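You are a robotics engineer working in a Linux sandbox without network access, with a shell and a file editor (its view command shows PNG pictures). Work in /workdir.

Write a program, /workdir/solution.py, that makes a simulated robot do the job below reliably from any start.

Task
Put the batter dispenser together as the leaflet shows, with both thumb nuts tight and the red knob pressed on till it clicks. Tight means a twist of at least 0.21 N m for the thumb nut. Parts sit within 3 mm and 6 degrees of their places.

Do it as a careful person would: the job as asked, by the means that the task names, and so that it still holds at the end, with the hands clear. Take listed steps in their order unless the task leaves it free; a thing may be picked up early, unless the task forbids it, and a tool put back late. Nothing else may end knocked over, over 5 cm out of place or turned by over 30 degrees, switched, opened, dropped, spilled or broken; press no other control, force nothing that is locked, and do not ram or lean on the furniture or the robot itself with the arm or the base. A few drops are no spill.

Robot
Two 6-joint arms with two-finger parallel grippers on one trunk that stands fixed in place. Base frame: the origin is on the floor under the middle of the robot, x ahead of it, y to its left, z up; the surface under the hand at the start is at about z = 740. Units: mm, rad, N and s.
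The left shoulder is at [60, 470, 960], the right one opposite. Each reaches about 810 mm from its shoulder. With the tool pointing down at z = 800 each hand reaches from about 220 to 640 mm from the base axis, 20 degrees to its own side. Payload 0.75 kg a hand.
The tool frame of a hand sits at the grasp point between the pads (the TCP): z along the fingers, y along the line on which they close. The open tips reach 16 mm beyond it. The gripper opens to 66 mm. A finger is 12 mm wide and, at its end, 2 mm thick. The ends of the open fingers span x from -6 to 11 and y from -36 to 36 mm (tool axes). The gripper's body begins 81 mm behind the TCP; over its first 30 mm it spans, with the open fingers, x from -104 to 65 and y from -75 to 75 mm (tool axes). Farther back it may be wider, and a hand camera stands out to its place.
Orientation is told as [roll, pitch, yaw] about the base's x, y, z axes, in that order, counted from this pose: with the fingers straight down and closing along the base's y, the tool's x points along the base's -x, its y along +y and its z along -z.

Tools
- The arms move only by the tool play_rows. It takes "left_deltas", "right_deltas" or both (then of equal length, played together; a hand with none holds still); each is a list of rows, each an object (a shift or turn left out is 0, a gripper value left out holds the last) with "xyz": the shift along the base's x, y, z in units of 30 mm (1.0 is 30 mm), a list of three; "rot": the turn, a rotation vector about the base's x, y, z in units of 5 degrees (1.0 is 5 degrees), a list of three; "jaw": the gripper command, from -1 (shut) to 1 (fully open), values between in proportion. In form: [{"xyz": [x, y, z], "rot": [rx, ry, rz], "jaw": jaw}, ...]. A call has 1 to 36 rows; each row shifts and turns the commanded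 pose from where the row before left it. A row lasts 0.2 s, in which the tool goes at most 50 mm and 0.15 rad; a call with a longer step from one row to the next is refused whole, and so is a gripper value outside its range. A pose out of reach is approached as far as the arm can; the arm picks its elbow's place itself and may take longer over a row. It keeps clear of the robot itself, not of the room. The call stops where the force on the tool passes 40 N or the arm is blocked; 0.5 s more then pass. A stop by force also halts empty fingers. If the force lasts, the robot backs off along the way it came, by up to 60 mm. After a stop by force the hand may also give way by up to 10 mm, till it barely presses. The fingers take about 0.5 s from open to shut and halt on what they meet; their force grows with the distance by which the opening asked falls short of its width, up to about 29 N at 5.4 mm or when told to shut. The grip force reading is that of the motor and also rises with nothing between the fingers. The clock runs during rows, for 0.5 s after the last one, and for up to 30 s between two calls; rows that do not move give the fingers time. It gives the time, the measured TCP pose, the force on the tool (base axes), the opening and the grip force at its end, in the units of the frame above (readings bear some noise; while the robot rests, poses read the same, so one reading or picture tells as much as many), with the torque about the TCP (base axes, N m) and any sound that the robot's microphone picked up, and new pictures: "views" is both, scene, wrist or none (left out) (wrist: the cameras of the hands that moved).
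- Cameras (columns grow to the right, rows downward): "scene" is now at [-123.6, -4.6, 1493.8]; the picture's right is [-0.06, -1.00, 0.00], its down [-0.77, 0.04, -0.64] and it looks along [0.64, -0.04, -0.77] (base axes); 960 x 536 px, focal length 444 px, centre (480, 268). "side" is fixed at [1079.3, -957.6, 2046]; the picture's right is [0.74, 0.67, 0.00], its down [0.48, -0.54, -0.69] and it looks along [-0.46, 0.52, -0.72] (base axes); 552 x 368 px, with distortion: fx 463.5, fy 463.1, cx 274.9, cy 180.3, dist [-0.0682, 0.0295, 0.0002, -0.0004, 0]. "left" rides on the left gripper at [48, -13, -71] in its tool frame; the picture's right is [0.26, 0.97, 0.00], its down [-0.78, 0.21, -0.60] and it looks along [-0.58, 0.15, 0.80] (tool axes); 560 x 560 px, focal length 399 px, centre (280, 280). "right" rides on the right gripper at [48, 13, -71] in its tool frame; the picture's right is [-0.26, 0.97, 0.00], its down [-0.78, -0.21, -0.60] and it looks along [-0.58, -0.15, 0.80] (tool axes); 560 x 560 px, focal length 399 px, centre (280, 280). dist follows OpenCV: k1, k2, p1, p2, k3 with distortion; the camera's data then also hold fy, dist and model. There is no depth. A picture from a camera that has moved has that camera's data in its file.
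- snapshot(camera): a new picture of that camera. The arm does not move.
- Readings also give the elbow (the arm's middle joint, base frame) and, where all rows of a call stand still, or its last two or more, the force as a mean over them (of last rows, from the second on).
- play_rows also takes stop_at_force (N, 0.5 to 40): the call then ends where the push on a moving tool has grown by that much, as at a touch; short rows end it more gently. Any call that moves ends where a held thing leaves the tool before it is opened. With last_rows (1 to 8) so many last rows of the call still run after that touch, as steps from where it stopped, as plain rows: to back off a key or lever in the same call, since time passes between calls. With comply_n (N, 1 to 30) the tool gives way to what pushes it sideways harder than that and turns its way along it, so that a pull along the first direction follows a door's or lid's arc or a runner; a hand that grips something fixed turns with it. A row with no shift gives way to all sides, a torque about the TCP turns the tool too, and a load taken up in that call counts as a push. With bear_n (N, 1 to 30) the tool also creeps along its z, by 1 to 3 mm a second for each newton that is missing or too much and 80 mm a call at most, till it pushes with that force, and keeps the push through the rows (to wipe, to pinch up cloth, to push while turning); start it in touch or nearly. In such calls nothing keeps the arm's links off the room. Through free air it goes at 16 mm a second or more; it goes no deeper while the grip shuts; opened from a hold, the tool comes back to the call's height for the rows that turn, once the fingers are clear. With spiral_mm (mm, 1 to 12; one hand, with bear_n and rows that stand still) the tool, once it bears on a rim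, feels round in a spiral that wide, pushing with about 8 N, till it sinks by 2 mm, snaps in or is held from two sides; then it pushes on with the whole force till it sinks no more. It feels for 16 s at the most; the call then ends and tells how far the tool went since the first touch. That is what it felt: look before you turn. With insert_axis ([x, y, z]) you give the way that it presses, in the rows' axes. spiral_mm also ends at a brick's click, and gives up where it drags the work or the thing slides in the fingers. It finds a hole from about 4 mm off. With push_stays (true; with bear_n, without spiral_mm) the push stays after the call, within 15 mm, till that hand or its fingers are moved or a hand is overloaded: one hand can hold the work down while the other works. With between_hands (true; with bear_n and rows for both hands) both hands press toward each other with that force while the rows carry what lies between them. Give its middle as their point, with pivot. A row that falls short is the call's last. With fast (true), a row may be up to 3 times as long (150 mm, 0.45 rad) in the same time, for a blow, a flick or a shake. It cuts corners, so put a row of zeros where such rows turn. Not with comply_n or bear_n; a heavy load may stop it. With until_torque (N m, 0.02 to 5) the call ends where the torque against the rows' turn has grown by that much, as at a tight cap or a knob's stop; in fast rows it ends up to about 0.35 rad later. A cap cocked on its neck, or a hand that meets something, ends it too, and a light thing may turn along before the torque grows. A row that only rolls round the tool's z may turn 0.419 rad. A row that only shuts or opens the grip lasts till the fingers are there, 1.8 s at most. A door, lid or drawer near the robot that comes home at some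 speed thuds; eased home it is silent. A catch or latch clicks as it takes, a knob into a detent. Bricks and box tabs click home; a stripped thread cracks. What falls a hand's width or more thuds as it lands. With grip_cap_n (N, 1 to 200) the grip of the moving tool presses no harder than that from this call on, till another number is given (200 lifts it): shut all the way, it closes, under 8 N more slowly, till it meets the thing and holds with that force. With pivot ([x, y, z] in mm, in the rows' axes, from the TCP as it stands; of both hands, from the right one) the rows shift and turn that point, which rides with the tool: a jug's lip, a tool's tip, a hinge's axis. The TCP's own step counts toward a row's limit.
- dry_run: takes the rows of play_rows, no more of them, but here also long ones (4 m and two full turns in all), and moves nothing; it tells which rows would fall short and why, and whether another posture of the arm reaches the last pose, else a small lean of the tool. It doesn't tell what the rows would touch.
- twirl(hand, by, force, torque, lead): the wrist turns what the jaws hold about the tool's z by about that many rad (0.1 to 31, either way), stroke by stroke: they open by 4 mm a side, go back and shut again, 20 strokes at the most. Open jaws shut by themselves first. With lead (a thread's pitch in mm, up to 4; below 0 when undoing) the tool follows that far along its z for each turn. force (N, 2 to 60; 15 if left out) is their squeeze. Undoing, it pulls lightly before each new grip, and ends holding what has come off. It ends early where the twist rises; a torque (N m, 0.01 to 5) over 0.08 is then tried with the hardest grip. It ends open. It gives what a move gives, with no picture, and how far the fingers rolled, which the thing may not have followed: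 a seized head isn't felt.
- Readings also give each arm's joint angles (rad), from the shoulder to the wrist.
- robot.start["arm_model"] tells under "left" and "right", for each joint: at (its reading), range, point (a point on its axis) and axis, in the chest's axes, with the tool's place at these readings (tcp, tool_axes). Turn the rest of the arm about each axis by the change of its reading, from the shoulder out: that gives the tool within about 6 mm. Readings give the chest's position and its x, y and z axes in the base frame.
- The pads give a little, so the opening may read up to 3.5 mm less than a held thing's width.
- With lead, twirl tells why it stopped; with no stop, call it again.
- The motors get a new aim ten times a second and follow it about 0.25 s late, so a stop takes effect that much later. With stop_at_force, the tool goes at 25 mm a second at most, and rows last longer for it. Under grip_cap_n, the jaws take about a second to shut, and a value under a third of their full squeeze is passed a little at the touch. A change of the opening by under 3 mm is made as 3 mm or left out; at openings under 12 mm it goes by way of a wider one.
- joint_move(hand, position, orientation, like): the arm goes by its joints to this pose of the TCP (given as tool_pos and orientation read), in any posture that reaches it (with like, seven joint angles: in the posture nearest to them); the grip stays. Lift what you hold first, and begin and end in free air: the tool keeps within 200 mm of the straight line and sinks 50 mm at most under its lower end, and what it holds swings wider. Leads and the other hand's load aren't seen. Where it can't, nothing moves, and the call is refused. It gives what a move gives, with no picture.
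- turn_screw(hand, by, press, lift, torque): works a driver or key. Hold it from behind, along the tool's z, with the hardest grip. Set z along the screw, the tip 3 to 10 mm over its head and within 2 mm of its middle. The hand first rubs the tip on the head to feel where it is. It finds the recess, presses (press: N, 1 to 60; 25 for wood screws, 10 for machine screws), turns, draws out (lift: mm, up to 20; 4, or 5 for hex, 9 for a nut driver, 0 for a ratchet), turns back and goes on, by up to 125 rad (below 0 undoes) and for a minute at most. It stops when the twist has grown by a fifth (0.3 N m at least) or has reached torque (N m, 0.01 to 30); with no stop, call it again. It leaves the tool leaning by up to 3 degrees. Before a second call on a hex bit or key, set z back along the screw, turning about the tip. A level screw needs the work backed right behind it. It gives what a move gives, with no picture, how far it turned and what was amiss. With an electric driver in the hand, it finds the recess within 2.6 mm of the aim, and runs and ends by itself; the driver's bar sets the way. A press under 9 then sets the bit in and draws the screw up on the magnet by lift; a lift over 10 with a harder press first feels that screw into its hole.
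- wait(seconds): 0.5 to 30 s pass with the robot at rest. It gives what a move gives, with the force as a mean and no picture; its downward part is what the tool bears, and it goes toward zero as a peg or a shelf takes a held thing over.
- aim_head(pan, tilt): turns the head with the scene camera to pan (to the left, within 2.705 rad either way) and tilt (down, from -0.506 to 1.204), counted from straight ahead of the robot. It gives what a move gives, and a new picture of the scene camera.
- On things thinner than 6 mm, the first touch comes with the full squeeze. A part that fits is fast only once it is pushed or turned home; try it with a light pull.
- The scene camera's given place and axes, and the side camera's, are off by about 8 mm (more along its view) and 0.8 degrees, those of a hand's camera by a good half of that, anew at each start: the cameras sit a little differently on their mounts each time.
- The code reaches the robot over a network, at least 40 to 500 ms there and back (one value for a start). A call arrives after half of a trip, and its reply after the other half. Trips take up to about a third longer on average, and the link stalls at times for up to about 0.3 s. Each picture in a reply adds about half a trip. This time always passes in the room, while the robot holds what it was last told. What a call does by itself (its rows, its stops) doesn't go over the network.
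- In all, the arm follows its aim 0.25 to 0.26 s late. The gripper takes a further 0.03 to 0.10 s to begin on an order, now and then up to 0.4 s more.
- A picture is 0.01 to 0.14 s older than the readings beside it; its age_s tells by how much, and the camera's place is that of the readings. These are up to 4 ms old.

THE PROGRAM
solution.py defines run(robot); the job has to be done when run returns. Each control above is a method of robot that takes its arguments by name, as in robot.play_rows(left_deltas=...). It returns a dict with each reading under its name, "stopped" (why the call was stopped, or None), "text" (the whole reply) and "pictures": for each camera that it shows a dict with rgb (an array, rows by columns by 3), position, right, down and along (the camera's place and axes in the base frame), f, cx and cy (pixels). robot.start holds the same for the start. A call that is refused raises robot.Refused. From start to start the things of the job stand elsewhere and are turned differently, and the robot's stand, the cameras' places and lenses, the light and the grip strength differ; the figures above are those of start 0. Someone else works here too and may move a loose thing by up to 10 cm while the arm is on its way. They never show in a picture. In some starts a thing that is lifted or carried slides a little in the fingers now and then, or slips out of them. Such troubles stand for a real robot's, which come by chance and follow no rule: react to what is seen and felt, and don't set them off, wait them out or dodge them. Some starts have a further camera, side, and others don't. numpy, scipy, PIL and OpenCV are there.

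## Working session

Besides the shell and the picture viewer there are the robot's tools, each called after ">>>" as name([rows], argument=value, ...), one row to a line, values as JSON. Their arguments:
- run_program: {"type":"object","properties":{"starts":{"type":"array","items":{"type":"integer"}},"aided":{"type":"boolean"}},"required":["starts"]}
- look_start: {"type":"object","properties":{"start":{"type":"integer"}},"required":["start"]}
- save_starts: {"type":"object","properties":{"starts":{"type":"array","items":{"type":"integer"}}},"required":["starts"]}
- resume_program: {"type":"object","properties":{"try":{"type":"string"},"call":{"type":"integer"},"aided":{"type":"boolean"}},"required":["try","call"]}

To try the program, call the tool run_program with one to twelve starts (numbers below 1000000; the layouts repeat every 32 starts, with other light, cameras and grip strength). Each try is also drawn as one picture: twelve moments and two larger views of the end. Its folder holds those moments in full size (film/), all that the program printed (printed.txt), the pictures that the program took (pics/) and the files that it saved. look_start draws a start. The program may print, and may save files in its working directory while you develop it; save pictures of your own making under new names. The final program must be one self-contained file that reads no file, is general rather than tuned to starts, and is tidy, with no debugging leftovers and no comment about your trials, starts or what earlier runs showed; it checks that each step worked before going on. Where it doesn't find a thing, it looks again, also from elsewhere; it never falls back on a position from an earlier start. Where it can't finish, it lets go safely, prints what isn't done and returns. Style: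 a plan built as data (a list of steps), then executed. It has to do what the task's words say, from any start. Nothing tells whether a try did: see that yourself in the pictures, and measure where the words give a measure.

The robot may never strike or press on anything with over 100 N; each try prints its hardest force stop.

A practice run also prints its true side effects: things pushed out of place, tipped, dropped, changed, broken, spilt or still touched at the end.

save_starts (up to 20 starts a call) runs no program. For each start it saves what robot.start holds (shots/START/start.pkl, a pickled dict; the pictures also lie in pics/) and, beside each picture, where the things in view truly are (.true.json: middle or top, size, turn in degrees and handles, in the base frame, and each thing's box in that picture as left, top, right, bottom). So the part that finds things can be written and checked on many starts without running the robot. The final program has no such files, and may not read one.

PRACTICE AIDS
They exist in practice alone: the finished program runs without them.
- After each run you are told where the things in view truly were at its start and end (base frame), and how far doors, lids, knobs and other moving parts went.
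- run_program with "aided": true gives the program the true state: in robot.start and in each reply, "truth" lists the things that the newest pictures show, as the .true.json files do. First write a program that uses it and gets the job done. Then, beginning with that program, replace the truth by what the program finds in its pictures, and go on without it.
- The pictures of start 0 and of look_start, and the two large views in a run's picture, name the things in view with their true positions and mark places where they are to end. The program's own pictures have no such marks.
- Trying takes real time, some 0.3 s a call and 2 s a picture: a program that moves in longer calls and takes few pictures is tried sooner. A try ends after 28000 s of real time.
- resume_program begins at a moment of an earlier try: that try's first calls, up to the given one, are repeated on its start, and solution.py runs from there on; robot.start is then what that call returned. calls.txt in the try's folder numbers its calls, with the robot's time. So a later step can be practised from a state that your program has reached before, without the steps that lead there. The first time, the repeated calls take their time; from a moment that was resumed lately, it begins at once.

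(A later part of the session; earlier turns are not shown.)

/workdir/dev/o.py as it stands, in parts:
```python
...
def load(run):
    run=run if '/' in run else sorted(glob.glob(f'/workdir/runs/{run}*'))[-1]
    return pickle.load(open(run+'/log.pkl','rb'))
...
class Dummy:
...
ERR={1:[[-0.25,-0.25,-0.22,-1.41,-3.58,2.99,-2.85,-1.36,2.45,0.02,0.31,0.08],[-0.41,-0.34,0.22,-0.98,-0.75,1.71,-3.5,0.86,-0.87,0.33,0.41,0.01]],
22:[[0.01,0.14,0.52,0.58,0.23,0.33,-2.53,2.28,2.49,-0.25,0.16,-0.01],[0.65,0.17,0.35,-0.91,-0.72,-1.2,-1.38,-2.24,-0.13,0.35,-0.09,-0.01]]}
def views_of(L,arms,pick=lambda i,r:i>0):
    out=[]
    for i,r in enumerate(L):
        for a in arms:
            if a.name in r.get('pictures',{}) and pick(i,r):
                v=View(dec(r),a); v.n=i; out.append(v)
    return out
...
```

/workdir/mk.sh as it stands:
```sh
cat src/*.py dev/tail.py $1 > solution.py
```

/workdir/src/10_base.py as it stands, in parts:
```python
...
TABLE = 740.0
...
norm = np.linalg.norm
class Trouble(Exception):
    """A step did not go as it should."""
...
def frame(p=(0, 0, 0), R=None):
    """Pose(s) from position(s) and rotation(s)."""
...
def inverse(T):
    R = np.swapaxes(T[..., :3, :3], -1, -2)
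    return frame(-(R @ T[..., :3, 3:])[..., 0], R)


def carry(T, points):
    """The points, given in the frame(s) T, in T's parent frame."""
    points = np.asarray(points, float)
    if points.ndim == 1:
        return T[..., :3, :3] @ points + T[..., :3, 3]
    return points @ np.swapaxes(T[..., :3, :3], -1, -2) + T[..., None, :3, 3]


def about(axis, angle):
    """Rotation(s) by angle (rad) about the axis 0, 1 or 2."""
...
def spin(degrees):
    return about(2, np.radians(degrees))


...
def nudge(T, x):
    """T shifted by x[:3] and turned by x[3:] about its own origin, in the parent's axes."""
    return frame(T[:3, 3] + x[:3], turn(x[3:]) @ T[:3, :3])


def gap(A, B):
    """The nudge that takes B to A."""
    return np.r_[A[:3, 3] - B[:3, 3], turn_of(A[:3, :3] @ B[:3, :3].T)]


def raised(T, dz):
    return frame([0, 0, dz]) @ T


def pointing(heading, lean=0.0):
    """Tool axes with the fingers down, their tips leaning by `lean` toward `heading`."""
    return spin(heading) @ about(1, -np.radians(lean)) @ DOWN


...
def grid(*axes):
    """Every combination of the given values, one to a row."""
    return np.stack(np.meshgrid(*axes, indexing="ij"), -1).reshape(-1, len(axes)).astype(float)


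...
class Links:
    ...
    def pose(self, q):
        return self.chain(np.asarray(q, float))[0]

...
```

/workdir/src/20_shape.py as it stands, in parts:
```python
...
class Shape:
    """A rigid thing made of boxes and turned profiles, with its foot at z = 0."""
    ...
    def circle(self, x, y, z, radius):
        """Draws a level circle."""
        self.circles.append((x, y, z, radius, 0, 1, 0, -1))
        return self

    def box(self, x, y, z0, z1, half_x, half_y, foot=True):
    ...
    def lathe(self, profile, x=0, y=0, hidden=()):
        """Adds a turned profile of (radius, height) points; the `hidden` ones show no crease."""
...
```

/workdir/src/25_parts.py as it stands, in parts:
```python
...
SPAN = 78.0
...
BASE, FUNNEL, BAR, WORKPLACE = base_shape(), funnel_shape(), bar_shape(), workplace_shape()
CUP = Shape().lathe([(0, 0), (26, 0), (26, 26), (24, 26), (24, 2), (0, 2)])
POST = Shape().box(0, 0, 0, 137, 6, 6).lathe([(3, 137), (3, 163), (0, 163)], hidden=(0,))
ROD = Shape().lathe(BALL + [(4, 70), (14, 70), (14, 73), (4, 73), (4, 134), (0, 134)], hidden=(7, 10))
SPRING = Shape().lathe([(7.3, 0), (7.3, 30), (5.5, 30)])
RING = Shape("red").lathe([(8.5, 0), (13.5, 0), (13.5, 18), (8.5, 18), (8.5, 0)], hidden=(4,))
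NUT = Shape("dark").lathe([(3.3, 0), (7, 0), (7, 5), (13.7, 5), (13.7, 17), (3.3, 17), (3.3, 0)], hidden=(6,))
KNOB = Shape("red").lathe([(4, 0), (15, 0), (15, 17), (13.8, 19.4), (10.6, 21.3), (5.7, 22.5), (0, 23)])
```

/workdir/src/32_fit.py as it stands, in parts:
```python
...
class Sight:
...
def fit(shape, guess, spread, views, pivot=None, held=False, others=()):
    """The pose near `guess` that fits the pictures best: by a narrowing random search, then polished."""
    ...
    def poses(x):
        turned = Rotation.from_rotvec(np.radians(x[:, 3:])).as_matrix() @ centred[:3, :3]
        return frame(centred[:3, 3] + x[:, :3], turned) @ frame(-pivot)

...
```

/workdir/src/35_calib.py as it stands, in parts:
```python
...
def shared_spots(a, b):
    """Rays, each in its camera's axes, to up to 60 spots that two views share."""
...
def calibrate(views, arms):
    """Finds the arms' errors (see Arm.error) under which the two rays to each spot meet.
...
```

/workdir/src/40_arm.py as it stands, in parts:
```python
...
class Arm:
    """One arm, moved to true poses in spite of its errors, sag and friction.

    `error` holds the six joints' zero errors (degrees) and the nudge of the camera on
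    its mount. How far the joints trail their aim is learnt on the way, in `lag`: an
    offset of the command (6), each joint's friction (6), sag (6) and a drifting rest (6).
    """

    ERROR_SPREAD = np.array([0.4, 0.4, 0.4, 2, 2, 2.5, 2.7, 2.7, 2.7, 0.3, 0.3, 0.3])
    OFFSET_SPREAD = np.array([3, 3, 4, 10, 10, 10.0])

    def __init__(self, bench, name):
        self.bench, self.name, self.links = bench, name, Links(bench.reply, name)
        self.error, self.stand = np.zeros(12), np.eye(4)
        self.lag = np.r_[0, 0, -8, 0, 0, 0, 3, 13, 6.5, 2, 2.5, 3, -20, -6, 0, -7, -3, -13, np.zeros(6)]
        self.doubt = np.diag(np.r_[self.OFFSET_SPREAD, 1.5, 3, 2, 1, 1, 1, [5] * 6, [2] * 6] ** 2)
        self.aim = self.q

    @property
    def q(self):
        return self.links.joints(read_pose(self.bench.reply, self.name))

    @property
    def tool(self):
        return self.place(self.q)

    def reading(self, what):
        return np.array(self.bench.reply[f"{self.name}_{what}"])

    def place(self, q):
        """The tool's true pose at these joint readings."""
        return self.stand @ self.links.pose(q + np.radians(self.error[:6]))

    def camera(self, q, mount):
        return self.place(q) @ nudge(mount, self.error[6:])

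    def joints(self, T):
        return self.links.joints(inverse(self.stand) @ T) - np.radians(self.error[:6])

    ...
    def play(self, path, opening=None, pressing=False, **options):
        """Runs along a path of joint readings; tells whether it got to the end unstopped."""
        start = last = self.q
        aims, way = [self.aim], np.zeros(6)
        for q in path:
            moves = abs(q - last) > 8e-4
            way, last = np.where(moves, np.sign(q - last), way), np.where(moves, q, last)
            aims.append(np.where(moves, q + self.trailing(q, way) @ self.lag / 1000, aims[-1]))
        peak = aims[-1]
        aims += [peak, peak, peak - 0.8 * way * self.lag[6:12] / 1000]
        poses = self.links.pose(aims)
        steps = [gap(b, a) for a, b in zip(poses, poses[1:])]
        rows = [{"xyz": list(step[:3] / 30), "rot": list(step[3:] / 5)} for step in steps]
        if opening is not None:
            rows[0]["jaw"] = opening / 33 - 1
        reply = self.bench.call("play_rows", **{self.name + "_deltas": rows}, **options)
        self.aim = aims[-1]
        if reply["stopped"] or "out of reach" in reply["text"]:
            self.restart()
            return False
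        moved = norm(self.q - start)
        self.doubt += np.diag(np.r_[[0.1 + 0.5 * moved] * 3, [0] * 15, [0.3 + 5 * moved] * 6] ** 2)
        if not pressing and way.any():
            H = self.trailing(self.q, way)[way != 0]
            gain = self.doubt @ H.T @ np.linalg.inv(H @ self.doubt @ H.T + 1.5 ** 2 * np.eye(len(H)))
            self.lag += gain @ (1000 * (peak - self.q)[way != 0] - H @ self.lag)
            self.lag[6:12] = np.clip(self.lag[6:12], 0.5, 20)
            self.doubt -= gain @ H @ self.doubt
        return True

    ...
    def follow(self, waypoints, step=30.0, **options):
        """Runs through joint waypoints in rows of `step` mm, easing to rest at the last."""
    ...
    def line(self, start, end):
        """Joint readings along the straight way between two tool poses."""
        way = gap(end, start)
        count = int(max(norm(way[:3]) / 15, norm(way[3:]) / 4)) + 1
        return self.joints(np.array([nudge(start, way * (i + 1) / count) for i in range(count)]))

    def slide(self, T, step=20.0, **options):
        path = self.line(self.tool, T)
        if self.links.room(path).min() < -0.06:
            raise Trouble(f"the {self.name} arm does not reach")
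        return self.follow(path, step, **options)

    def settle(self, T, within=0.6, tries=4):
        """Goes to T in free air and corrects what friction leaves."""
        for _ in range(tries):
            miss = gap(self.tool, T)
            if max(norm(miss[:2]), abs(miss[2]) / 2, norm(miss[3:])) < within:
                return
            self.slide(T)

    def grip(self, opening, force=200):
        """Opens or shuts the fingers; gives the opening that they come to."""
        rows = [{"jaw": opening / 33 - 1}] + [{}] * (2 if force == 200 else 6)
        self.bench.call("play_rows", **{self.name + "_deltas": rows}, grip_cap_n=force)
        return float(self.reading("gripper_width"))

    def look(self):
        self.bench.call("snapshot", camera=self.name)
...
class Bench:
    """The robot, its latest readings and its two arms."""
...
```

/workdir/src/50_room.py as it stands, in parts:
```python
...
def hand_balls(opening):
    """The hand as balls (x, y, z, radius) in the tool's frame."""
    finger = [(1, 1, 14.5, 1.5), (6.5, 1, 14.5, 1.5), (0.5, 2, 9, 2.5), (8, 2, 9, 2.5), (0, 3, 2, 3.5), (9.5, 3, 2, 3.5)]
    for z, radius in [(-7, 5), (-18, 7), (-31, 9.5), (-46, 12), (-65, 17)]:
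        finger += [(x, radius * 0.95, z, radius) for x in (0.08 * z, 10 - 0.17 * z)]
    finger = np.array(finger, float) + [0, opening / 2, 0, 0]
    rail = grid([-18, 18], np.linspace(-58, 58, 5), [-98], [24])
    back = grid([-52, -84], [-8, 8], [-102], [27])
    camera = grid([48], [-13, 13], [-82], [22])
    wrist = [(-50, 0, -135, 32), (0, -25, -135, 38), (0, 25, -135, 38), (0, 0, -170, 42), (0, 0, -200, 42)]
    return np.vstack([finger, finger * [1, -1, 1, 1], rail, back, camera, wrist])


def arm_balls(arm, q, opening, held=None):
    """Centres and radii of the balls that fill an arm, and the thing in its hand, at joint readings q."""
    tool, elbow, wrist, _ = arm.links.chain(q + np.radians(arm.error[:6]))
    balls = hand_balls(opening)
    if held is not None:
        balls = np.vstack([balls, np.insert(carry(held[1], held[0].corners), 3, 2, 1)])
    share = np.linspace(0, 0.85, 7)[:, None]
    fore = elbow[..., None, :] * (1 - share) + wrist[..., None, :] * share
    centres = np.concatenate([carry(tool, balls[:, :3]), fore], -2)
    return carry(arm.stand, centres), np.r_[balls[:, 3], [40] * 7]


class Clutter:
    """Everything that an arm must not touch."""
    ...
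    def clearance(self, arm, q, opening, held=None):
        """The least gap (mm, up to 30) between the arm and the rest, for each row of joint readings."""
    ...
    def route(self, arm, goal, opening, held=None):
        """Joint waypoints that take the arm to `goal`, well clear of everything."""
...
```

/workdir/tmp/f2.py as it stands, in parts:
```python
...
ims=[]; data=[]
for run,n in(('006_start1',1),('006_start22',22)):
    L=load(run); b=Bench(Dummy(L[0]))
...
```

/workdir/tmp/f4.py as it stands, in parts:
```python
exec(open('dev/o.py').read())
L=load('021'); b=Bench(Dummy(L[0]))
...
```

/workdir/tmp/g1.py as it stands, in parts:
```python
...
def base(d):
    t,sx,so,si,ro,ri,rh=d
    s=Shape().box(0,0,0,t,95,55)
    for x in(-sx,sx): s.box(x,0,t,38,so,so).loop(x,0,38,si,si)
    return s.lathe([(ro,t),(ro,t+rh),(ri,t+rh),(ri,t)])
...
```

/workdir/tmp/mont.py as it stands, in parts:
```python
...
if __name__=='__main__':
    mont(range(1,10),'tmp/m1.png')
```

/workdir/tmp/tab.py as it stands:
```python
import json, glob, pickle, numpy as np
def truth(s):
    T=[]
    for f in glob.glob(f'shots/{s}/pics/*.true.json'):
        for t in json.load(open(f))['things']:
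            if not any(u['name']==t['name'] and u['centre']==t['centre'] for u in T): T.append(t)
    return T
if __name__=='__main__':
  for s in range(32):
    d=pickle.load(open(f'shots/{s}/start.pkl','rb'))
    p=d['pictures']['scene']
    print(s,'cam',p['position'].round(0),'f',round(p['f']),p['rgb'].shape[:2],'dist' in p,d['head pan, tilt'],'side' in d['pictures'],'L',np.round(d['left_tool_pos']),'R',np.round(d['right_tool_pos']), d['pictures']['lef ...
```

View /workdir/tmp/m.png

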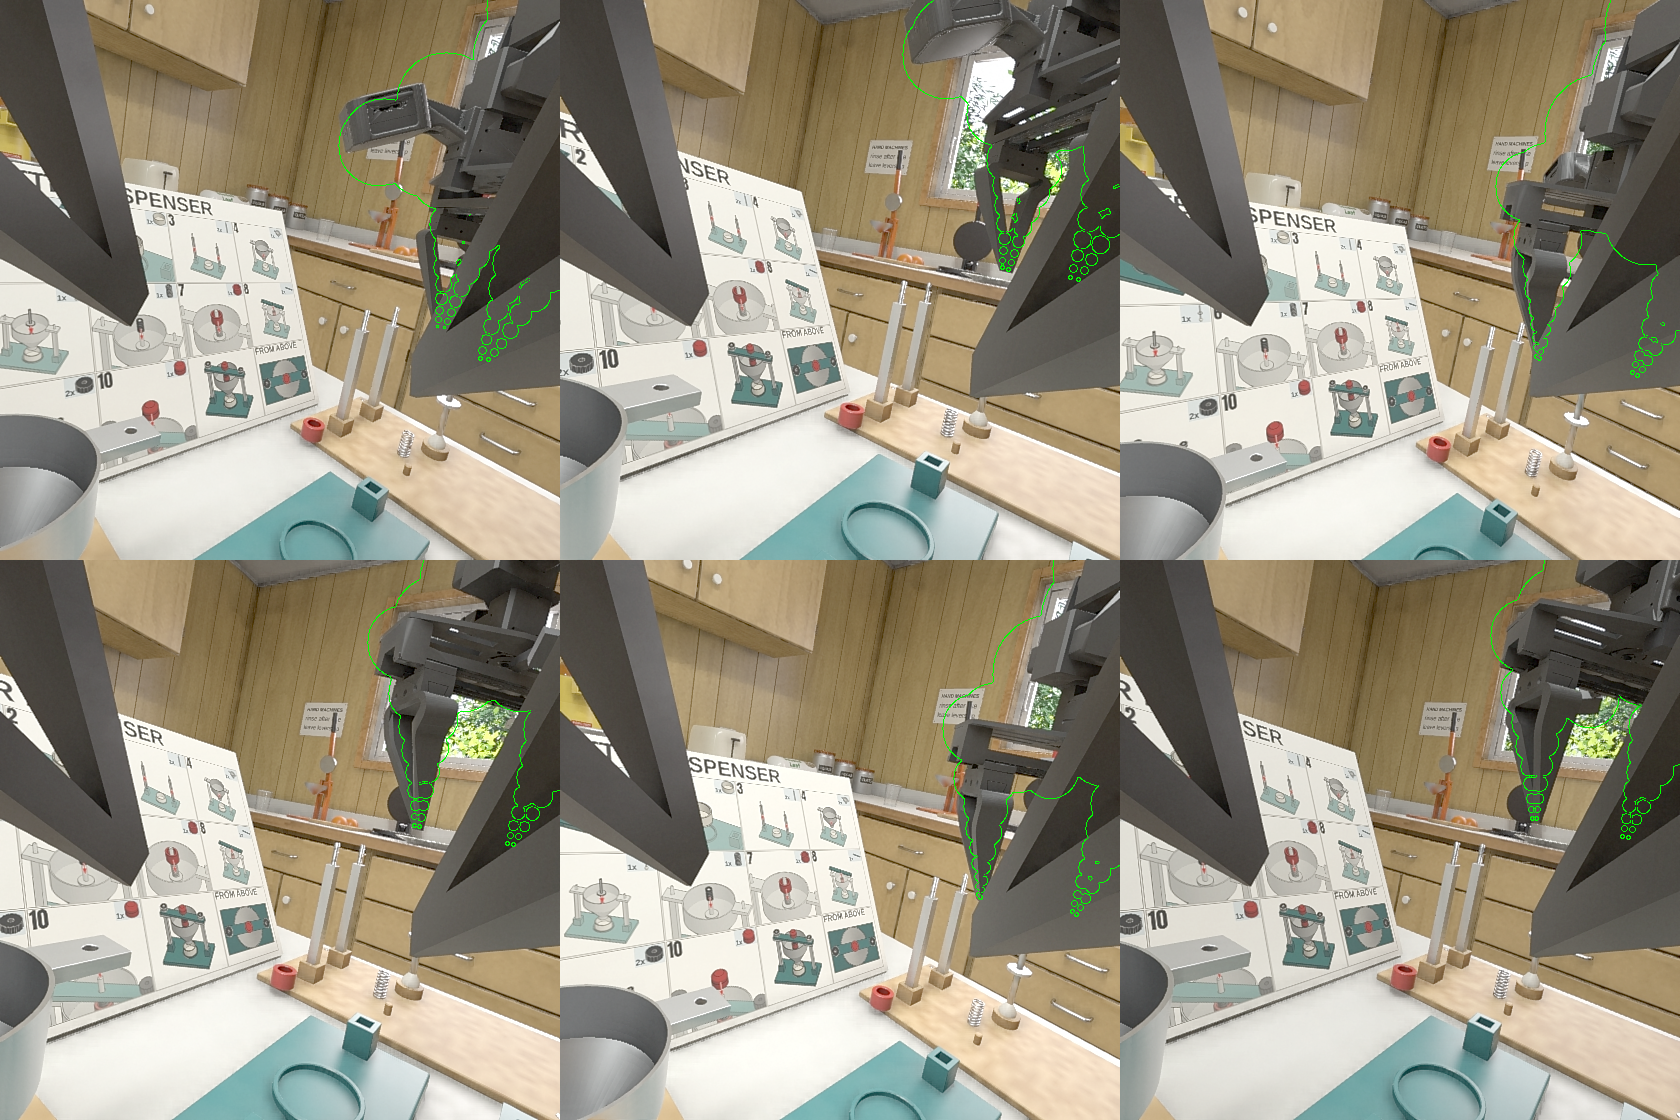

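```bash
cd /workdir; python3 - <<'E'
import sys; sys.path.insert(0,'tmp')
from tab import *
import collections
C=collections.defaultdict(list)
for s in range(32):
    T=truth(s); g=lambda n:[t for t in T if t['name']==n]
    p=sorted(g('square post'),key=lambda t:-t['centre'][1]); d=np.array(p[0]['centre'][:2])-[530,-195]
    for t in T:
        if t['name'] not in('drip catcher','coil spring','portion ring','thumb nut','lift knob','bridge bar','batter funnel','valve rod','dispenser base','square post'):
            C[t['name'],tuple(t['size'])].append((*(np.array(t['centre'])-[*d,0]).astype(int).tolist(),t['yaw']))
for k,v in C.items(): print(k,len(v),collections.Counter(v).most_common(40 if 'leaf' in k[0] else 6))
E
cat > tmp/f5.py <<'E'
exec(open('dev/o.py').read())
L=load('006_start1'); b=Bench(Dummy(L[0]))
for a,e in zip(b.arms,ERR[1]): a.error=np.array(e); a.stand=nudge(np.eye(4),np.array([-14.7,-6.47,2.74,-0.28,0.54,0.84]))
V=views_of(L,b.arms,lambda i,r:r['tag']=='cal' and i%2==0); P=[]
for i,a in enumerate(V):
    for c in V[:i]:
        r=shared_spots(a,c)
        if not len(r): continue
        u=r[:,:3]@a.camera[:3,:3].T; w=r[:,3:]@c.camera[:3,:3].T; n=np.cross(u,w); d=c.eye-a.eye
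        t=(np.cross(d,w)*n).sum(1)/(n*n).sum(1); ok=(norm(n,axis=1)>.3)&(abs(n@d)/norm(n,axis=1)<.6)&(t>0)
        P.append((a.eye+t[:,None]*u)[ok])
P=np.vstack(P); im=np.full((900,1500,3),255,np.uint8)
for x in range(100,900,50): cv2.line(im,(int((x-100)*2),0),(int((x-100)*2),900),(220,220,220)); cv2.putText(im,str(x),(int((x-100)*2),890),0,.4,(0,0,0))
for z in range(700,1100,50): cv2.line(im,(0,(1100-z)*2),(1500,(1100-z)*2),(220,220,220)); cv2.putText(im,str(z),(0,(1100-z)*2),0,.4,(0,0,0))
for p in P: cv2.circle(im,(int((p[0]-100)*2),int((1100-p[2])*2)),1,(0,0,255) if p[1]>330 else (255,0,0),-1)
cv2.imwrite('tmp/m1.png',im)
m=(P[:,0]>590)&(P[:,0]<800)&(P[:,2]>770)&(abs(P[:,1])<250); k=np.polyfit(P[m,2]-740,P[m,0],1)
for _ in range(5): m&=abs(np.polyval(k,P[:,2]-740)-P[:,0])<6; k=np.polyfit(P[m,2]-740,P[m,0],1)
print(k)
for name,m in(('L',(P[:,1]>105)&(P[:,1]<260)),('R',(P[:,1]<-155)&(P[:,1]>-310))):
    m&=(abs(P[:,2]-748)<3)&(P[:,0]>280)&(P[:,0]<570); print(name,m.sum(),np.polyfit(P[m,0]-425,P[m,2],1)*[57.3,1])
E
python3 tmp/f5.py
```

```text
('number ball', (15.0, 15.0, 15.0)) 69 [((315, 365, 762, -90.0), 23), ((315, 420, 762, -90.0), 21), ((370, 392, 762, -90.0), 12), ((370, 393, 762, -90.0), 9), ((370, 448, 762, -90.0), 2), ((315, 475, 762, -90.0), 1)]
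('batter dispenser leaflet', (420.0, 193.0, 265.0)) 17 [((691, -25, 873, -90.0), 9), ((691, -15, 873, -90.0), 1), ((695, 43, 873, -90.0), 1), ((687, -43, 873, -90.0), 1), ((695, -16, 873, -90.0), 1), ((693, -3, 873, -90.0), 1), ((692, -51, 873, -91.0), 1), ((689, -45, 873, -90.0), 1), ((691, -72, 873, -90.0), 1)]
('upper globe half', (108.0, 108.0, 75.0)) 7 [((510, 405, 785, -90.0), 7)]
[  0.58 591.54]
L 64 [  0.03 748.43]
R 164 [ -0.14 747.92]
```

```bash
cd /workdir; cat > tmp/c4.py <<'E'
exec(open('dev/o.py').read())
import copy
ss=shared_spots; cache={}
def shared_spots(a,b):
    k=(run,a.n,b.n)
    if k not in cache: cache[k]=ss(a,b)
    return cache[k]
def place(s,q):
    e=s.error; l=copy.copy(s.links); l.upper+=e[18]; l.fore+=e[19]; l.hand+=0
    return s.stand@frame(l.shoulder)@nudge(np.eye(4),e[12:18])@frame(-l.shoulder)@l.pose(q+np.radians(e[:6]))
Arm.place=place; Arm.camera=lambda s,q,m:s.place(q)@nudge(m,s.error[6:12])
E0=Arm.ERROR_SPREAD
for run,dy in(('006_start1',0),('006_start22',50)):
    L=load(run); b=Bench(Dummy(L[0]))
    for a in b.arms: a.error=np.zeros(20)
    V=views_of(L,b.arms,lambda i,r:r['tag']=='cal' and i%2==0)
    for name,ex in(('plain',[0]*8),('base',[3,3,3,.5,.5,0,0,0]),('links',[0]*6+[2,2])):
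        Arm.ERROR_SPREAD=np.r_[E0,ex]+1e-4
        for a in b.arms: a.error=np.zeros(20)
        calibrate(V,b.arms); print(run,name,calibrate.debug)
        for a in b.arms: print('   ',a.error)
        T,sd,q=fit(WORKPLACE,frame([0,dy,0]),[6,6,2,.3,.3,1],V[::2]); print('  gauge',gap(T@frame([425,0,740]),frame([425,dy,740])),q)
E
python3 tmp/c4.py
```

```text
006_start1 plain (np.float64(0.2156969692521168), 17152)
    [-0.27 -0.28 -0.17 -1.41 -3.58  2.97 -2.79 -1.31  2.63  0.02  0.28  0.07 -0.   -0.   -0.   -0.    0.   -0.   -0.    0.  ]
    [-0.36 -0.32  0.18 -0.98 -0.72  1.72 -3.54  0.58 -1.1   0.28  0.43  0.01  0.    0.    0.    0.   -0.   -0.    0.    0.  ]
  gauge [ 7.53 -3.34  1.38  0.29 -0.48 -0.8 ] 0.73494273
006_start1 base (np.float64(0.21149118913324072), 17152)
    [-0.05 -0.39 -0.17 -1.4  -3.56  2.98 -2.66 -1.21  2.7   0.02  0.24  0.07 -1.11 -0.83  0.01  0.02  0.2  -0.   -0.    0.  ]
    [-0.27 -0.13  0.2  -0.97 -0.77  1.72 -3.7   0.65 -1.2   0.28  0.49  0.01  1.11  0.83 -0.01 -0.02 -0.2  -0.    0.   -0.  ]
  gauge [ 7.96 -3.11  1.11  0.23 -0.36 -0.59] 0.7581753
006_start1 links (np.float64(0.21467336926067962), 17152)
    [-0.22 -0.22 -0.2  -1.41 -3.58  2.98 -2.8  -1.28  2.69  0.03  0.29  0.07 -0.   -0.   -0.    0.    0.   -0.    0.1   0.64]
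    [-0.44 -0.24  0.21 -0.98 -0.75  1.71 -3.47  0.52 -0.93  0.27  0.44  0.01  0.    0.    0.    0.   -0.   -0.    0.9   0.37]
  gauge [ 8.45 -3.67  0.92  0.34 -0.42 -0.75] 0.7338754
006_start22 plain (np.float64(0.23302980640736057), 12993)
    [ 0.03  0.2   0.47  0.58  0.27  0.35 -2.48  2.32  2.   -0.27  0.12 -0.01  0.   -0.   -0.    0.   -0.    0.    0.    0.  ]
    [ 0.69  0.16  0.32 -0.92 -0.68 -1.2  -1.63 -2.46 -0.37  0.33 -0.08  0.   -0.    0.    0.    0.    0.    0.    0.    0.  ]
  gauge [-4.26  1.57 -2.12 -0.16  0.21  0.31] 0.7601099
006_start22 base (np.float64(0.23114929670369885), 12993)
    [-0.04  0.18  0.47  0.58  0.28  0.39 -2.63  2.48  1.9  -0.25  0.13 -0.01  1.18 -1.45 -0.3   0.15 -0.08 -0.    0.    0.  ]
    [ 0.38  0.13  0.36 -0.92 -0.69 -1.21 -1.38 -2.5  -0.16  0.33 -0.12  0.   -1.18  1.45  0.3  -0.01  0.08  0.   -0.   -0.  ]
  gauge [-3.    0.89 -2.38 -0.12  0.3   0.03] 0.7703982
006_start22 links (np.float64(0.23264060482927118), 12993)
    [ 0.09  0.3   0.42  0.58  0.3   0.38 -2.59  2.51  2.01 -0.23  0.16 -0.01  0.   -0.   -0.    0.   -0.    0.    0.88  1.18]
    [ 0.54  0.24  0.34 -0.92 -0.71 -1.2  -1.52 -2.52 -0.29  0.32 -0.08  0.   -0.    0.    0.   -0.    0.    0.    0.43  0.59]
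  gauge [-2.51  0.86 -2.76 -0.16  0.38  0.2 ] 0.7574927
```

```bash
cd /workdir; python3 - <<'E'
import re
s=open('/workdir/src/40_arm.py').read()
s=s.replace('''    `error` holds the six joints' zero errors (degrees) and the nudge of the camera on
    its mount. How far''','''    `error` holds the joints' zero errors (degrees), the nudge of the camera on its mount
    and that of the shoulder, six values each. How far''')
s=s.replace("2.7, 2.7, 2.7, 0.3, 0.3, 0.3])","2.7, 2.7, 2.7, 0.3, 0.3, 0.3, 1, 1, 1, 0.15, 0.15, 0.01])")
s=s.replace("np.zeros(12), np.eye(4)","np.zeros(18), np.eye(4)")
s=s.replace('''    def place(self, q):
        """The tool's true pose at these joint readings."""
        return self.stand @ self''','''    @property
    def root(self):
        return self.stand @ nudge(frame(self.links.shoulder), self.error[12:]) @ frame(-self.links.shoulder)

    def place(self, q):
        """The tool's true pose at these joint readings."""
        return self.root @ self''')
s=s.replace("nudge(mount, self.error[6:])","nudge(mount, self.error[6:12])").replace("inverse(self.stand) @ T","inverse(self.root) @ T")
s=s.replace("1.5 ** 2 * np.eye","2 ** 2 * np.eye")
open('/workdir/src/40_arm.py','w').write(s)
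s=open('/workdir/src/50_room.py').read()
s=s.replace("carry(arm.stand, centres)","carry(arm.root, centres)")
s=s.replace("[(-7, 5), (-18, 7), (-31, 9.5), (-46, 12), (-65, 17)]","[(-7, 5.5), (-18, 8), (-31, 11), (-46, 14), (-65, 17)]").replace("(0.08 * z, 10 - 0.17 * z)","(0.06 * z, 10 - 0.13 * z)")
s=s.replace("back = grid([-52, -84], [-8, 8], [-102], [27])","back = grid([-52, -82], [-8, 8], [-112], [28])")
open('/workdir/src/50_room.py','w').write(s)
s=open('/workdir/src/25_parts.py').read()
s=s.replace("BALL = ",'''def fixture_points():
    """The workplace, the leaflets behind it and the neighbouring kit, as points to keep clear of."""
    more = Shape().lathe([(27.3, 748), (27.3, 760.5), (12, 760.5)], 505, 185).lathe([(4, 748), (4, 760)], 435, -195)
    more.box(310, -65, 740, 750, 26, 5).box(310, 15, 740, 750, 26, 5).box(310, -25, 740, 746, 5, 40)
    more.box(425, 430, 740, 748, 150, 85).box(342, 420, 748, 770, 36, 64).lathe([(55, 748), (55, 823), (0, 823)], 510, 405)
    leaflets = grid(np.arange(0, 272, 7), np.arange(-330, 900, 8))
    beyond = grid(np.arange(260, 600, 12), np.arange(540, 900, 12), [790])
    return np.vstack([WORKPLACE.skin, more.skin, beyond,
                      np.c_[587 + 0.58 * leaflets[:, 0], leaflets[:, 1], TABLE + leaflets[:, 0]]])


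BALL = ''')
s=s.rstrip()+'''

PAD = np.array([4.0, 0.0, 8.0])
ROUND = np.arange(0, 360, 15)
LEANS = np.r_[np.arange(-40, 81, 10), np.arange(90, 301, 15)]


def holds(points, headings, leans=LEANS):
    """Tool poses, in a part's frame, that have the pads' middle at one of its points."""
    return np.array([frame(point, pointing(heading, lean)) @ frame(-PAD)
                     for point in points for heading in headings for lean in leans])


class Kind:
    """A sort of part: its shape, how it may be held, and the turns that leave it looking the same."""

    def __init__(self, name, shape, width, grips, turns, flips=False, force=200):
        self.name, self.shape, self.width, self.grips, self.force = name, shape, width, grips, force
        self.turns = frame(R=spin(np.array(turns, float)))
        if flips:
            self.turns = np.vstack([self.turns, self.turns @ frame(2 * shape.middle, about(0, np.pi))])


def on_axis(*heights):
    return [(0, 0, z) for z in heights]


RIM_GRIPS = np.vstack([holds([carry(frame(R=spin(a)), [53, 0, 96])], [a - 90, a + 90], LEANS[:13])
                       for a in (36, 54, 72, 90, 108, 126, 144, -36, -54, -72, -90, -108, -126, -144)])
KINDS = {kind.name: kind for kind in [
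    Kind("base", BASE, 22, holds([(-SPAN, 0, 28), (SPAN, 0, 28)], ROUND[::6], LEANS[:11]), [0, 180]),
    Kind("cup", CUP, 52, holds(on_axis(16), ROUND), ROUND, force=14),
    Kind("post", POST, 12, holds(on_axis(75, 95, 115), ROUND[::6]), ROUND[::6]),
    Kind("funnel", FUNNEL, 3, RIM_GRIPS, [0, 180]),
    Kind("rod", ROD, 8, holds(on_axis(108, 122), ROUND), ROUND),
    Kind("spring", SPRING, 15, holds(on_axis(20), ROUND), ROUND, flips=True, force=14),
    Kind("ring", RING, 27, holds(on_axis(12), ROUND), ROUND, flips=True),
    Kind("bar", BAR, 26, holds([(x, 0, 9) for x in (-40, -20, 0, 20, 40)], [0, 180]), [0, 180]),
    Kind("nut", NUT, 27, holds(on_axis(12), ROUND), ROUND),
    Kind("knob", KNOB, 30, holds(on_axis(13), ROUND), ROUND),
]}


class Thing:
    """One part, and where it is: at `pose` in the room, or at `pose` in the hand of `arm`."""

    def __init__(self, kind):
        self.kind, self.shape, self.name = KINDS[kind], KINDS[kind].shape, kind
        self.pose = self.arm = None
        self.views = []

    @property
    def world(self):
        return self.pose if self.arm is None else self.arm.tool @ self.pose

'''
open('/workdir/src/25_parts.py','w').write(s)
E
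cat > src/60_cell.py <<'E'
# ---------------------------------------------------------------- the two arms at the workplace

class Cell:
    """The arms, the things and the moves that are planned among them."""

    def __init__(self, robot):
        self.bench = Bench(robot)
        self.arms, self.things = self.bench.arms, []
        self.fixtures = fixture_points()

    def other(self, arm):
        return self.arms[1 - self.arms.index(arm)]

    def held(self, arm):
        return next(((thing.shape, thing.pose) for thing in self.things if thing.arm is arm), None)

    def standing(self, without=()):
        """Shapes and poses of the things that are known to be in the room."""
        return [(t.shape, t.pose) for t in self.things if t.pose is not None and t.arm is None and t not in without]

    def clutter(self, arm=None, without=(), more=()):
        """What is in an arm's way; with no arm named, the other one counts as parked."""
        platform = grid(np.arange(0, 190, 12), np.arange(-420, 420, 12), [835])
        points = [self.fixtures, carry(self.arms[0].stand, platform)]
        points += [carry(pose, shape.skin) for shape, pose in self.standing(without) + list(more)]
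        other = arm and self.other(arm)
        balls = other and arm_balls(other, other.q, other.opening, self.held(other))
        return Clutter(np.vstack(points), balls)

    def travel(self, arm, T, opening=None):
        """Takes the tool to T by a free way."""
        goal = arm.joints(T)
        if arm.links.room(goal) < -0.03:
            raise Trouble(f"the {arm.name} arm does not reach")
        way = self.clutter(arm).route(arm, goal, max(arm.opening, opening or 0), self.held(arm))
        for stop in way:
            if not arm.follow([stop], opening=opening):
                raise Trouble(f"the {arm.name} arm met something on its way")

    def park(self, arm):
        side = np.sign(arm.links.shoulder[1])
        T = arm.stand @ frame([290, 410 * side, 1030], pointing(-15 * side, 10))
        if norm(gap(arm.tool, T)[:3]) > 30:
            self.travel(arm, T)

    def use(self, arm):
        """Gives the arm the workplace to itself."""
        self.park(self.other(arm))
        return arm

    def strain(self, arm, poses, opening, clutter, rise, back=40):
        """How awkward each tool pose is to work at; infinite where it cannot be done.

        The tool must also be free `rise` above the pose and `back` behind it.
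        """
        flat, which = np.unique(poses.reshape(-1, 16).round(3) + 0, axis=0, return_inverse=True)
        T = flat.reshape(-1, 4, 4)
        stages = [T, raised(T, rise / 2), raised(T, rise), T @ frame([0, 0, -back / 2]), T @ frame([0, 0, -back])]
        q = arm.joints(np.stack(stages, 1))
        room, cost = arm.links.room(q).min(1), np.full(len(T), np.inf)
        ok = (room > 0.02) & (T[:, 2, 2] < 0.2)
        if ok.any():
            clear = clutter.clearance(arm, q[ok], opening).min(1)
            lean = np.degrees(np.arccos(np.clip(-T[ok, 2, 2], -1, 1)))
            backward = np.degrees(np.arcsin(np.clip(T[ok, 2, 0], 0, 1)))
            cost[ok] = (np.where(clear > 1, 6 / np.maximum(clear, 1), np.inf) + (lean / 45) ** 2 + backward / 30
                        + 6 * np.maximum(0.25 - room[ok], 0) + 0.1 * q[ok, 0, 5] ** 2 + 0.3 * q[ok, 0, 3] ** 2)
        return cost[which].reshape(poses.shape[:-2])

E
python3 - <<'E'
s=open('/workdir/src/40_arm.py').read()
s=s.replace('''    def reading(self, what)''','''    @property
    def opening(self):
        return float(self.reading("gripper_width"))

    def reading(self, what)''').replace('''        return float(self.reading("gripper_width"))

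    def look''','''        return self.opening

    def look''')
open('/workdir/src/40_arm.py','w').write(s)
E
cat > tmp/p1.py <<'E'
exec(open('dev/o.py').read()); sys.path.insert(0,'tmp')
from tab import truth
NAMES={'dispenser base':'base','batter funnel':'funnel','bridge bar':'bar','drip catcher':'cup','square post':'post','valve rod':'rod','coil spring':'spring','portion ring':'ring','thumb nut':'nut','lift knob':'knob'}
SEATS=[('cup',(0,0,14),15),('post',(78,0,14),40),('post',(-78,0,14),40),('funnel',(0,0,53.5),42),('rod',(0,0,55),110),('spring',(0,0,150),55),('ring',(0,0,150),55),('bar',(0,0,158.5),45),('nut',(78,0,166.5),25),('nut',(-78,0,166.5),25),('knob',(0,0,178),25)]
def world(s):
    T=truth(s); p=sorted([t for t in T if t['name']=='square post'],key=lambda t:-t['centre'][1]); d=np.r_[np.array(p[0]['centre'][:2])-[530,-195],0]
    c=Cell(Dummy(pickle.load(open(f'shots/{s}/start.pkl','rb'))))
    for a in c.arms: a.stand=frame(-d)
    for t in T:
        if t['name'] in NAMES:
            th=Thing(NAMES[t['name']]); R=spin(t['yaw'])@(about(0,np.pi/2) if t['tilt']>80 else np.eye(3)); th.pose=frame(t['centre']-d,R)@frame(-th.shape.middle); c.things.append(th)
    return c
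if __name__=='__main__':
  for s in map(int,sys.argv[1:] or range(32)):
    c=world(s); B=[t for t in c.things if t.name=='base'][0].pose; done=[]; out=[]; t0=time.time()
    for name,at,rise in SEATS:
        th=[t for t in c.things if t.name==name and t not in done]
        if not th: continue
        th=th[0]; k=th.kind; cl=c.clutter(without=[th]); tg=B@frame(at); op=min(66,k.width+14)
        pk=[c.strain(a,th.pose@k.grips,op,cl,30) for a in c.arms]
        pl=[c.strain(a,(tg@k.turns)[:,None]@k.grips,k.width+10,cl,rise).min(0) for a in c.arms]
        tot=np.array(pk)+pl; best=tot.min()
        if best<9: out.append(f"{name[:3]}:{'LR'[tot.min(1).argmin()]}{best:.0f}")
        else: out.append(f"{name.upper()[:3]}({best:.0f}|"+' '.join(f'{x.min():.0f}' for x in pk+pl).replace('inf','-')+")")
        th.pose=tg if name not in('spring','ring') else B@frame([0,0,128]); done.append(th)
    print(s,*out)
E
time python3 tmp/p1.py
```

```text
0 cup:L4 pos:R1 pos:R1 fun:L1 rod:R1 SPR(inf|- - 1 1) rin:R2 BAR(inf|6 3 1 -) nut:L3 nut:L9 kno:R3
1 cup:L3 pos:R0 pos:R2 fun:L1 rod:R1 spr:R2 rin:R2 bar:R4 nut:R3 nut:L3 kno:R2
2 cup:L5 pos:R2 pos:R1 fun:L2 rod:R2 SPR(inf|- - 2 1) rin:R4 bar:L4 NUT(inf|1 - 4 2) nut:R4 kno:R4
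3 cup:L4 pos:R1 POS(inf|- 0 0 -) fun:L1 rod:R3 spr:R3 rin:L3 bar:L3 nut:R3 nut:L3 kno:R3
4 cup:L4 POS(inf|- 1 2 -) pos:R2 fun:L1 rod:R4 spr:R4 rin:R4 bar:L4 nut:L6 nut:L3 kno:R4
5 cup:L4 pos:R1 pos:R3 fun:L1 rod:R1 spr:R2 rin:R3 bar:L3 nut:R3 nut:L3
6 cup:L4 pos:R0 pos:R1 fun:L1 rod:R0 spr:R3 rin:R2 bar:L5 nut:L5 nut:L3 kno:R1
7 cup:L3 pos:R1 pos:R4 fun:L0 rod:R2 spr:R4 rin:L3 bar:R4 nut:L3 nut:L4 kno:R3
8 cup:L4 pos:R0 pos:R1 fun:L2 rod:R1 SPR(11|- 8 1 1) rin:R2 bar:R4 nut:R3 nut:L4 kno:R3
9 cup:L5 pos:R1 pos:R3 fun:L2 rod:R2 spr:R2 rin:R3 bar:R5 nut:L5 nut:R5 kno:R2
10 cup:L6 pos:R1 pos:R2 fun:L4 rod:R1 spr:R2 RIN(inf|- - 2 1) bar:R3 nut:L4 nut:R4 kno:R2
11 cup:L3 pos:R1 pos:R6 fun:L1 rod:R2 spr:R3 rin:R3 bar:L4 nut:R3 nut:L3 kno:L2
12 cup:L5 pos:R1 pos:R3 fun:L2 rod:R2 spr:R2 rin:L4 bar:R4 nut:L8 NUT(inf|- - 1 2) kno:R3
13 cup:L4 pos:R1 pos:R3 fun:L1 rod:R2 spr:R3 rin:R3 bar:R3 nut:L8 nut:L3 KNO(inf|- - 1 1)
14 cup:L3 pos:R1 POS(inf|- 0 0 -) fun:L1 rod:R5 spr:R5 rin:R7 bar:R8 nut:L4 nut:L4 kno:L4
15 cup:L3 pos:R5 pos:R1 fun:L1 rod:R2 spr:R3 rin:R4 bar:L3 nut:L3 nut:R4 kno:R3
16 cup:R4 pos:R1 pos:R1 fun:L3 rod:R2 spr:R2 rin:R3 BAR(inf|8 6 2 3) NUT(inf|2 - - 2) nut:L4 kno:R3
17 cup:R4 POS(inf|- 0 1 -) pos:R1 fun:L3 rod:R3 spr:R3 rin:R4 bar:R4 nut:L5 nut:R4 kno:R3
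18 cup:L3 pos:R1 pos:R2 fun:L0 rod:R1 spr:L2 RIN(inf|- - 1 1) bar:L6 nut:L4 nut:L3 kno:R3
19 cup:L5 pos:R0 pos:R1 fun:L1 rod:R1 spr:L4 rin:R3 bar:R2 NUT(inf|2 - 3 1) nut:L4 kno:R2
20 cup:L5 pos:R1 pos:R2 fun:L3 rod:R1 spr:R2 rin:R3 bar:R3 NUT(9|2 - 4 1) nut:L5 kno:R6
21 cup:L3 pos:R2 POS(inf|- 0 0 -) fun:L0 rod:L2 spr:L5 rin:L3 bar:L1 nut:L3 nut:L3 kno:L4
22 cup:L3 pos:R1 pos:R2 fun:L1 rod:R1 spr:L3 rin:R3 bar:L4 nut:L4 nut:L3 kno:R2
23 cup:L6 pos:R0 pos:R0 fun:R3 rod:R0 spr:R2 rin:R2 bar:R3 nut:R3 nut:R3 kno:R2
24 cup:R4 pos:R1 pos:R2 fun:L7 rod:R1 spr:R2 rin:R3 bar:R3 nut:R5 nut:R4 kno:R3
25 cup:L3 pos:R1 pos:R4 fun:L1 rod:R2 SPR(inf|- - 1 1) RIN(inf|- - 1 1) bar:R5 nut:L5 nut:L3 kno:R3
26 cup:L3 pos:R0 pos:R2 fun:L1 rod:R1 spr:R2 rin:L3 BAR(inf|- - 1 0) nut:L5 nut:R4
27 cup:L4 pos:R1 pos:R4 fun:L1 rod:R2 spr:R3 rin:R3 bar:R3 nut:L4 nut:L5 kno:R3
28 cup:R4 pos:R0 pos:R0 fun:L3 rod:R0 spr:R2 rin:R3 bar:R5 nut:R3 nut:R4 kno:R2
29 cup:R3 pos:R0 pos:R1 fun:L2 rod:R1 spr:R2 rin:R2 bar:L5 nut:L6 nut:L4 kno:L9
30 cup:R5 pos:R0 pos:R1 fun:L3 rod:R1 spr:R2 rin:R2 bar:R1 nut:L6 nut:L5 kno:R2
31 cup:R4 pos:R0 pos:R3 fun:L1 rod:R1 spr:L3 bar:R2 nut:R4 nut:L3 kno:R2
real	4m43.412s
user	4m42.249s
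sys	0m0.948s
```

```bash
cd /workdir; cat > src/70_skills.py <<'E'
# ---------------------------------------------------------------- handling parts

def note(*words):
    pass


class Hands(Cell):
    """Picking up, looking at and putting in."""

    def opening_for(self, thing, spare=14):
        return min(66, thing.kind.width + spare + 8 * (thing.name == "funnel"))

    def best_carry(self, thing, seats, rise):
        """The arm, the grip and the one of the seats that make the easiest direct carry, with its strain."""
        kind, clutter, best = thing.kind, self.clutter(without=[thing]), (np.inf, None, None, None)
        for arm in self.arms:
            take = self.strain(arm, thing.pose @ kind.grips, self.opening_for(thing), clutter, 30)
            usable = np.isfinite(take)
            if usable.any():
                grips = kind.grips[usable]
                cost = take[usable] + self.strain(arm, seats[:, None] @ grips, self.opening_for(thing, 10), clutter, rise)
                i, j = np.unravel_index(cost.argmin(), cost.shape)
                best = min(best, (cost[i, j], arm, grips[j], seats[i]), key=lambda choice: choice[0])
        return best

    def refit(self, thing, views, spread):
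        others = self.standing(without=[thing]) + [(t.shape, t.world) for t in self.things if t.arm and t is not thing]
        pose, doubt, score = fit(thing.shape, thing.pose, spread, views, others=others + [(WORKPLACE, np.eye(4))])
        note("refit", thing.name, gap(pose, thing.pose), doubt, score)
        if score > 0.4:
            thing.pose = pose
        return score

    def refit_held(self, thing, views, spread):
        pivot = carry(inverse(thing.pose), PAD)
        pose, doubt, score = fit(thing.shape, thing.pose, spread, views, pivot, held=True)
        note("held", thing.name, gap(pose @ frame(pivot), thing.pose @ frame(pivot)), doubt, score)
        if score > 0.3:
            thing.pose = pose
        return score

    def pick(self, thing, arm, grip):
        self.use(arm)
        self.travel(arm, thing.pose @ grip @ frame([0, 0, -45]), self.opening_for(thing))
        thing.views = thing.views[-2:] + [arm.look()]
        self.refit(thing, thing.views, [2, 2, 1, 2, 2, 2])
        T = thing.pose @ grip
        arm.slide(T @ frame([0, 0, -20]))
        arm.settle(T @ frame([0, 0, -20]), 1.5, 2)
        arm.slide(T, 8)
        arm.settle(T, 1.2, 2)
        before = arm.tool
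        width = arm.grip(0, thing.kind.force)
        note("gripped", thing.name, width, gap(before, T), gap(arm.tool, before))
        thing.pose, thing.arm = inverse(before) @ thing.pose, arm
        thing.pose[1, 3] -= carry(thing.pose, carry(grip, PAD))[1]
        arm.slide(raised(arm.tool, 30), 6)
        thing.views = [arm.look()]
        self.refit_held(thing, thing.views, [2, 1, 2, 5, 5, 5] if thing.name == "funnel" else [1.5, 0.5, 1.5, 1.5, 4, 1.5])

    def peck(self, thing, entry, within=0.7, tries=12):
        """Tries the held thing on its place, a little to one side and another, until it goes in."""
        arm, spots = thing.arm, grid(*[np.arange(-5, 5.1, 0.25)] * 2)
        far = (spots ** 2).sum(1)
        chance = np.exp(-0.5 * far) + 0.02 * np.exp(-0.08 * far)
        for _ in range(tries):
            spot = spots[ndimage.gaussian_filter(chance.reshape(41, 41), 2.5).argmax()]
            T = frame([*spot, 0]) @ entry @ inverse(thing.pose)
            arm.slide(raised(T, 6), 8)
            arm.slide(raised(T, 3))
            arm.settle(raised(T, 3), within, 3)
            arm.slide(raised(T, -6), 1.5, pressing=True)
            off = gap(thing.world, entry)
            note("peck", spot, off, arm.reading("force"))
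            if off[2] < -3.2:
                return frame([*off[:2], 0])
            chance *= 1 - 0.9 * np.exp(-0.7 * (norm(spots - off[:2], axis=1) / 0.6) ** 4)
        raise Trouble(f"the {thing.name} does not go in")

    def let_go(self, thing):
        arm = thing.arm
        thing.pose, thing.arm, thing.views = thing.world, None, []
        arm.grip(self.opening_for(thing, 10))
        arm.slide(arm.tool @ frame([0, 0, -40]), 12)

E
cat >> dev/tail.py <<'E'
def note(*w): print(f'[{len(LOG.log)-1+BASECALL}]',*[np.round(x,2) if isinstance(x,(float,np.floating)) else x for x in w])
BASECALL=0
NAMES={'dispenser base':'base','batter funnel':'funnel','bridge bar':'bar','drip catcher':'cup','square post':'post','valve rod':'rod','coil spring':'spring','portion ring':'ring','thumb nut':'nut','lift knob':'knob'}
def checkpoint(c,name):
    n=len(LOG.log)-1+BASECALL
    st=dict(call=n,arms=[{k:getattr(a,k) for k in('error','stand','lag','doubt','aim')} for a in c.arms],
        things=[{**{k:v for k,v in vars(t).items() if k not in('kind','shape','views')},'arm':t.arm and t.arm.name} for t in c.things],more={k:v for k,v in vars(c).items() if isinstance(v,(np.ndarray,float,int,str))})
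    pickle.dump(st,open(f'cp_{name}.pkl','wb')); print('CHECKPOINT',name,n)
def restore(c,path):
    global BASECALL
    st=pickle.load(open(path,'rb')); BASECALL=st['call']; c.things=[]; vars(c).update(st['more'])
    for a,d in zip(c.arms,st['arms']): vars(a).update(d)
    for d in st['things']:
        t=Thing(d['name']); vars(t).update(d); t.arm={a.name:a for a in c.arms}.get(t.arm); c.things.append(t)
def tell(c,*names,cam='scene'):
    for t in LOG.snapshot(camera=cam).get('truth',[]):
        if any(n in t['name'] for n in names): print('   TRUE',t['name'],t['centre'],t['yaw'],t['tilt'],t['foot_top_z'])
def seeded(robot):
    c=Hands(robot)
    for a,e in zip(c.arms,ERR[1]): a.error[:12]=e; a.stand=nudge(np.eye(4),np.array([-14.7,-6.47,2.74,-0.28,0.54,0.84]))
    for t in robot.start['truth']:
        if t['name'] in NAMES:
            th=Thing(NAMES[t['name']]); th.pose=frame(t['centre'],spin(t['yaw']))@frame(-th.shape.middle); c.things.append(th)
    return c
def get(c,name,k=0): return [t for t in c.things if t.name==name][k]
E
cat > dev/e21.py <<'E'
def experiment(robot):
    c=seeded(robot); L,R=c.arms; base=get(c,'base')
    c.use(L); vs=[]
    for T in(frame([330,60,900],pointing(-50,20)),frame([360,-20,900],pointing(-10,15)),frame([330,250,880],pointing(-90,10))):
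        c.travel(L,T); vs.append(L.look())
    c.refit(base,vs[:2],[2,2,1,.3,.3,2]); cup=get(c,'cup'); c.refit(cup,vs[2:],[3,3,2,12,12,1]); cup.views=vs[2:]
    def carry_to(th,seat,rise):
        cost,arm,grip,seat=c.best_carry(th,seat@th.kind.turns,rise); note('carry',th.name,arm.name,cost,grip[:3,3],np.degrees(np.arccos(-grip[2,2])))
        c.pick(th,arm,grip); c.travel(arm,raised(seat,rise)@inverse(th.pose)); v=arm.look(); c.refit_held(th,[v],[1,.5,1,1,2,1]); return arm,seat,v
    arm,seat,v=carry_to(cup,base.pose@frame([0,0,14]),20)
    T=seat@inverse(cup.pose); arm.slide(raised(T,8)); arm.settle(raised(T,8),1); arm.slide(raised(T,-2),2,pressing=True); note('cup',gap(cup.world,seat)); c.let_go(cup); tell(c,'drip',cam=arm.name)
    for k,x in((0,-78),(1,78)):
        p=get(c,'post',k); old=base.pose
        arm,seat,v=carry_to(p,base.pose@frame([x,0,14]),36)
        c.refit(base,[v],[1,1,.5,.1,.1,.3]); seat=base.pose@inverse(old)@seat
        off=c.peck(p,raised(seat,24)); arm.slide(raised(off@seat,-3)@inverse(p.pose),2.5,pressing=True); note('post',gap(p.world,seat),arm.reading('force')); c.let_go(p); p.pose=seat; tell(c,'post')
    c.use(L); checkpoint(c,'posts')
    f=get(c,'funnel'); arm,seat,v=carry_to(f,base.pose@frame([0,0,53.5]),40); tell(c,'funnel')
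    checkpoint(c,'funnel')
E
sh mk.sh dev/e21.py
```

```text
(no output)
```

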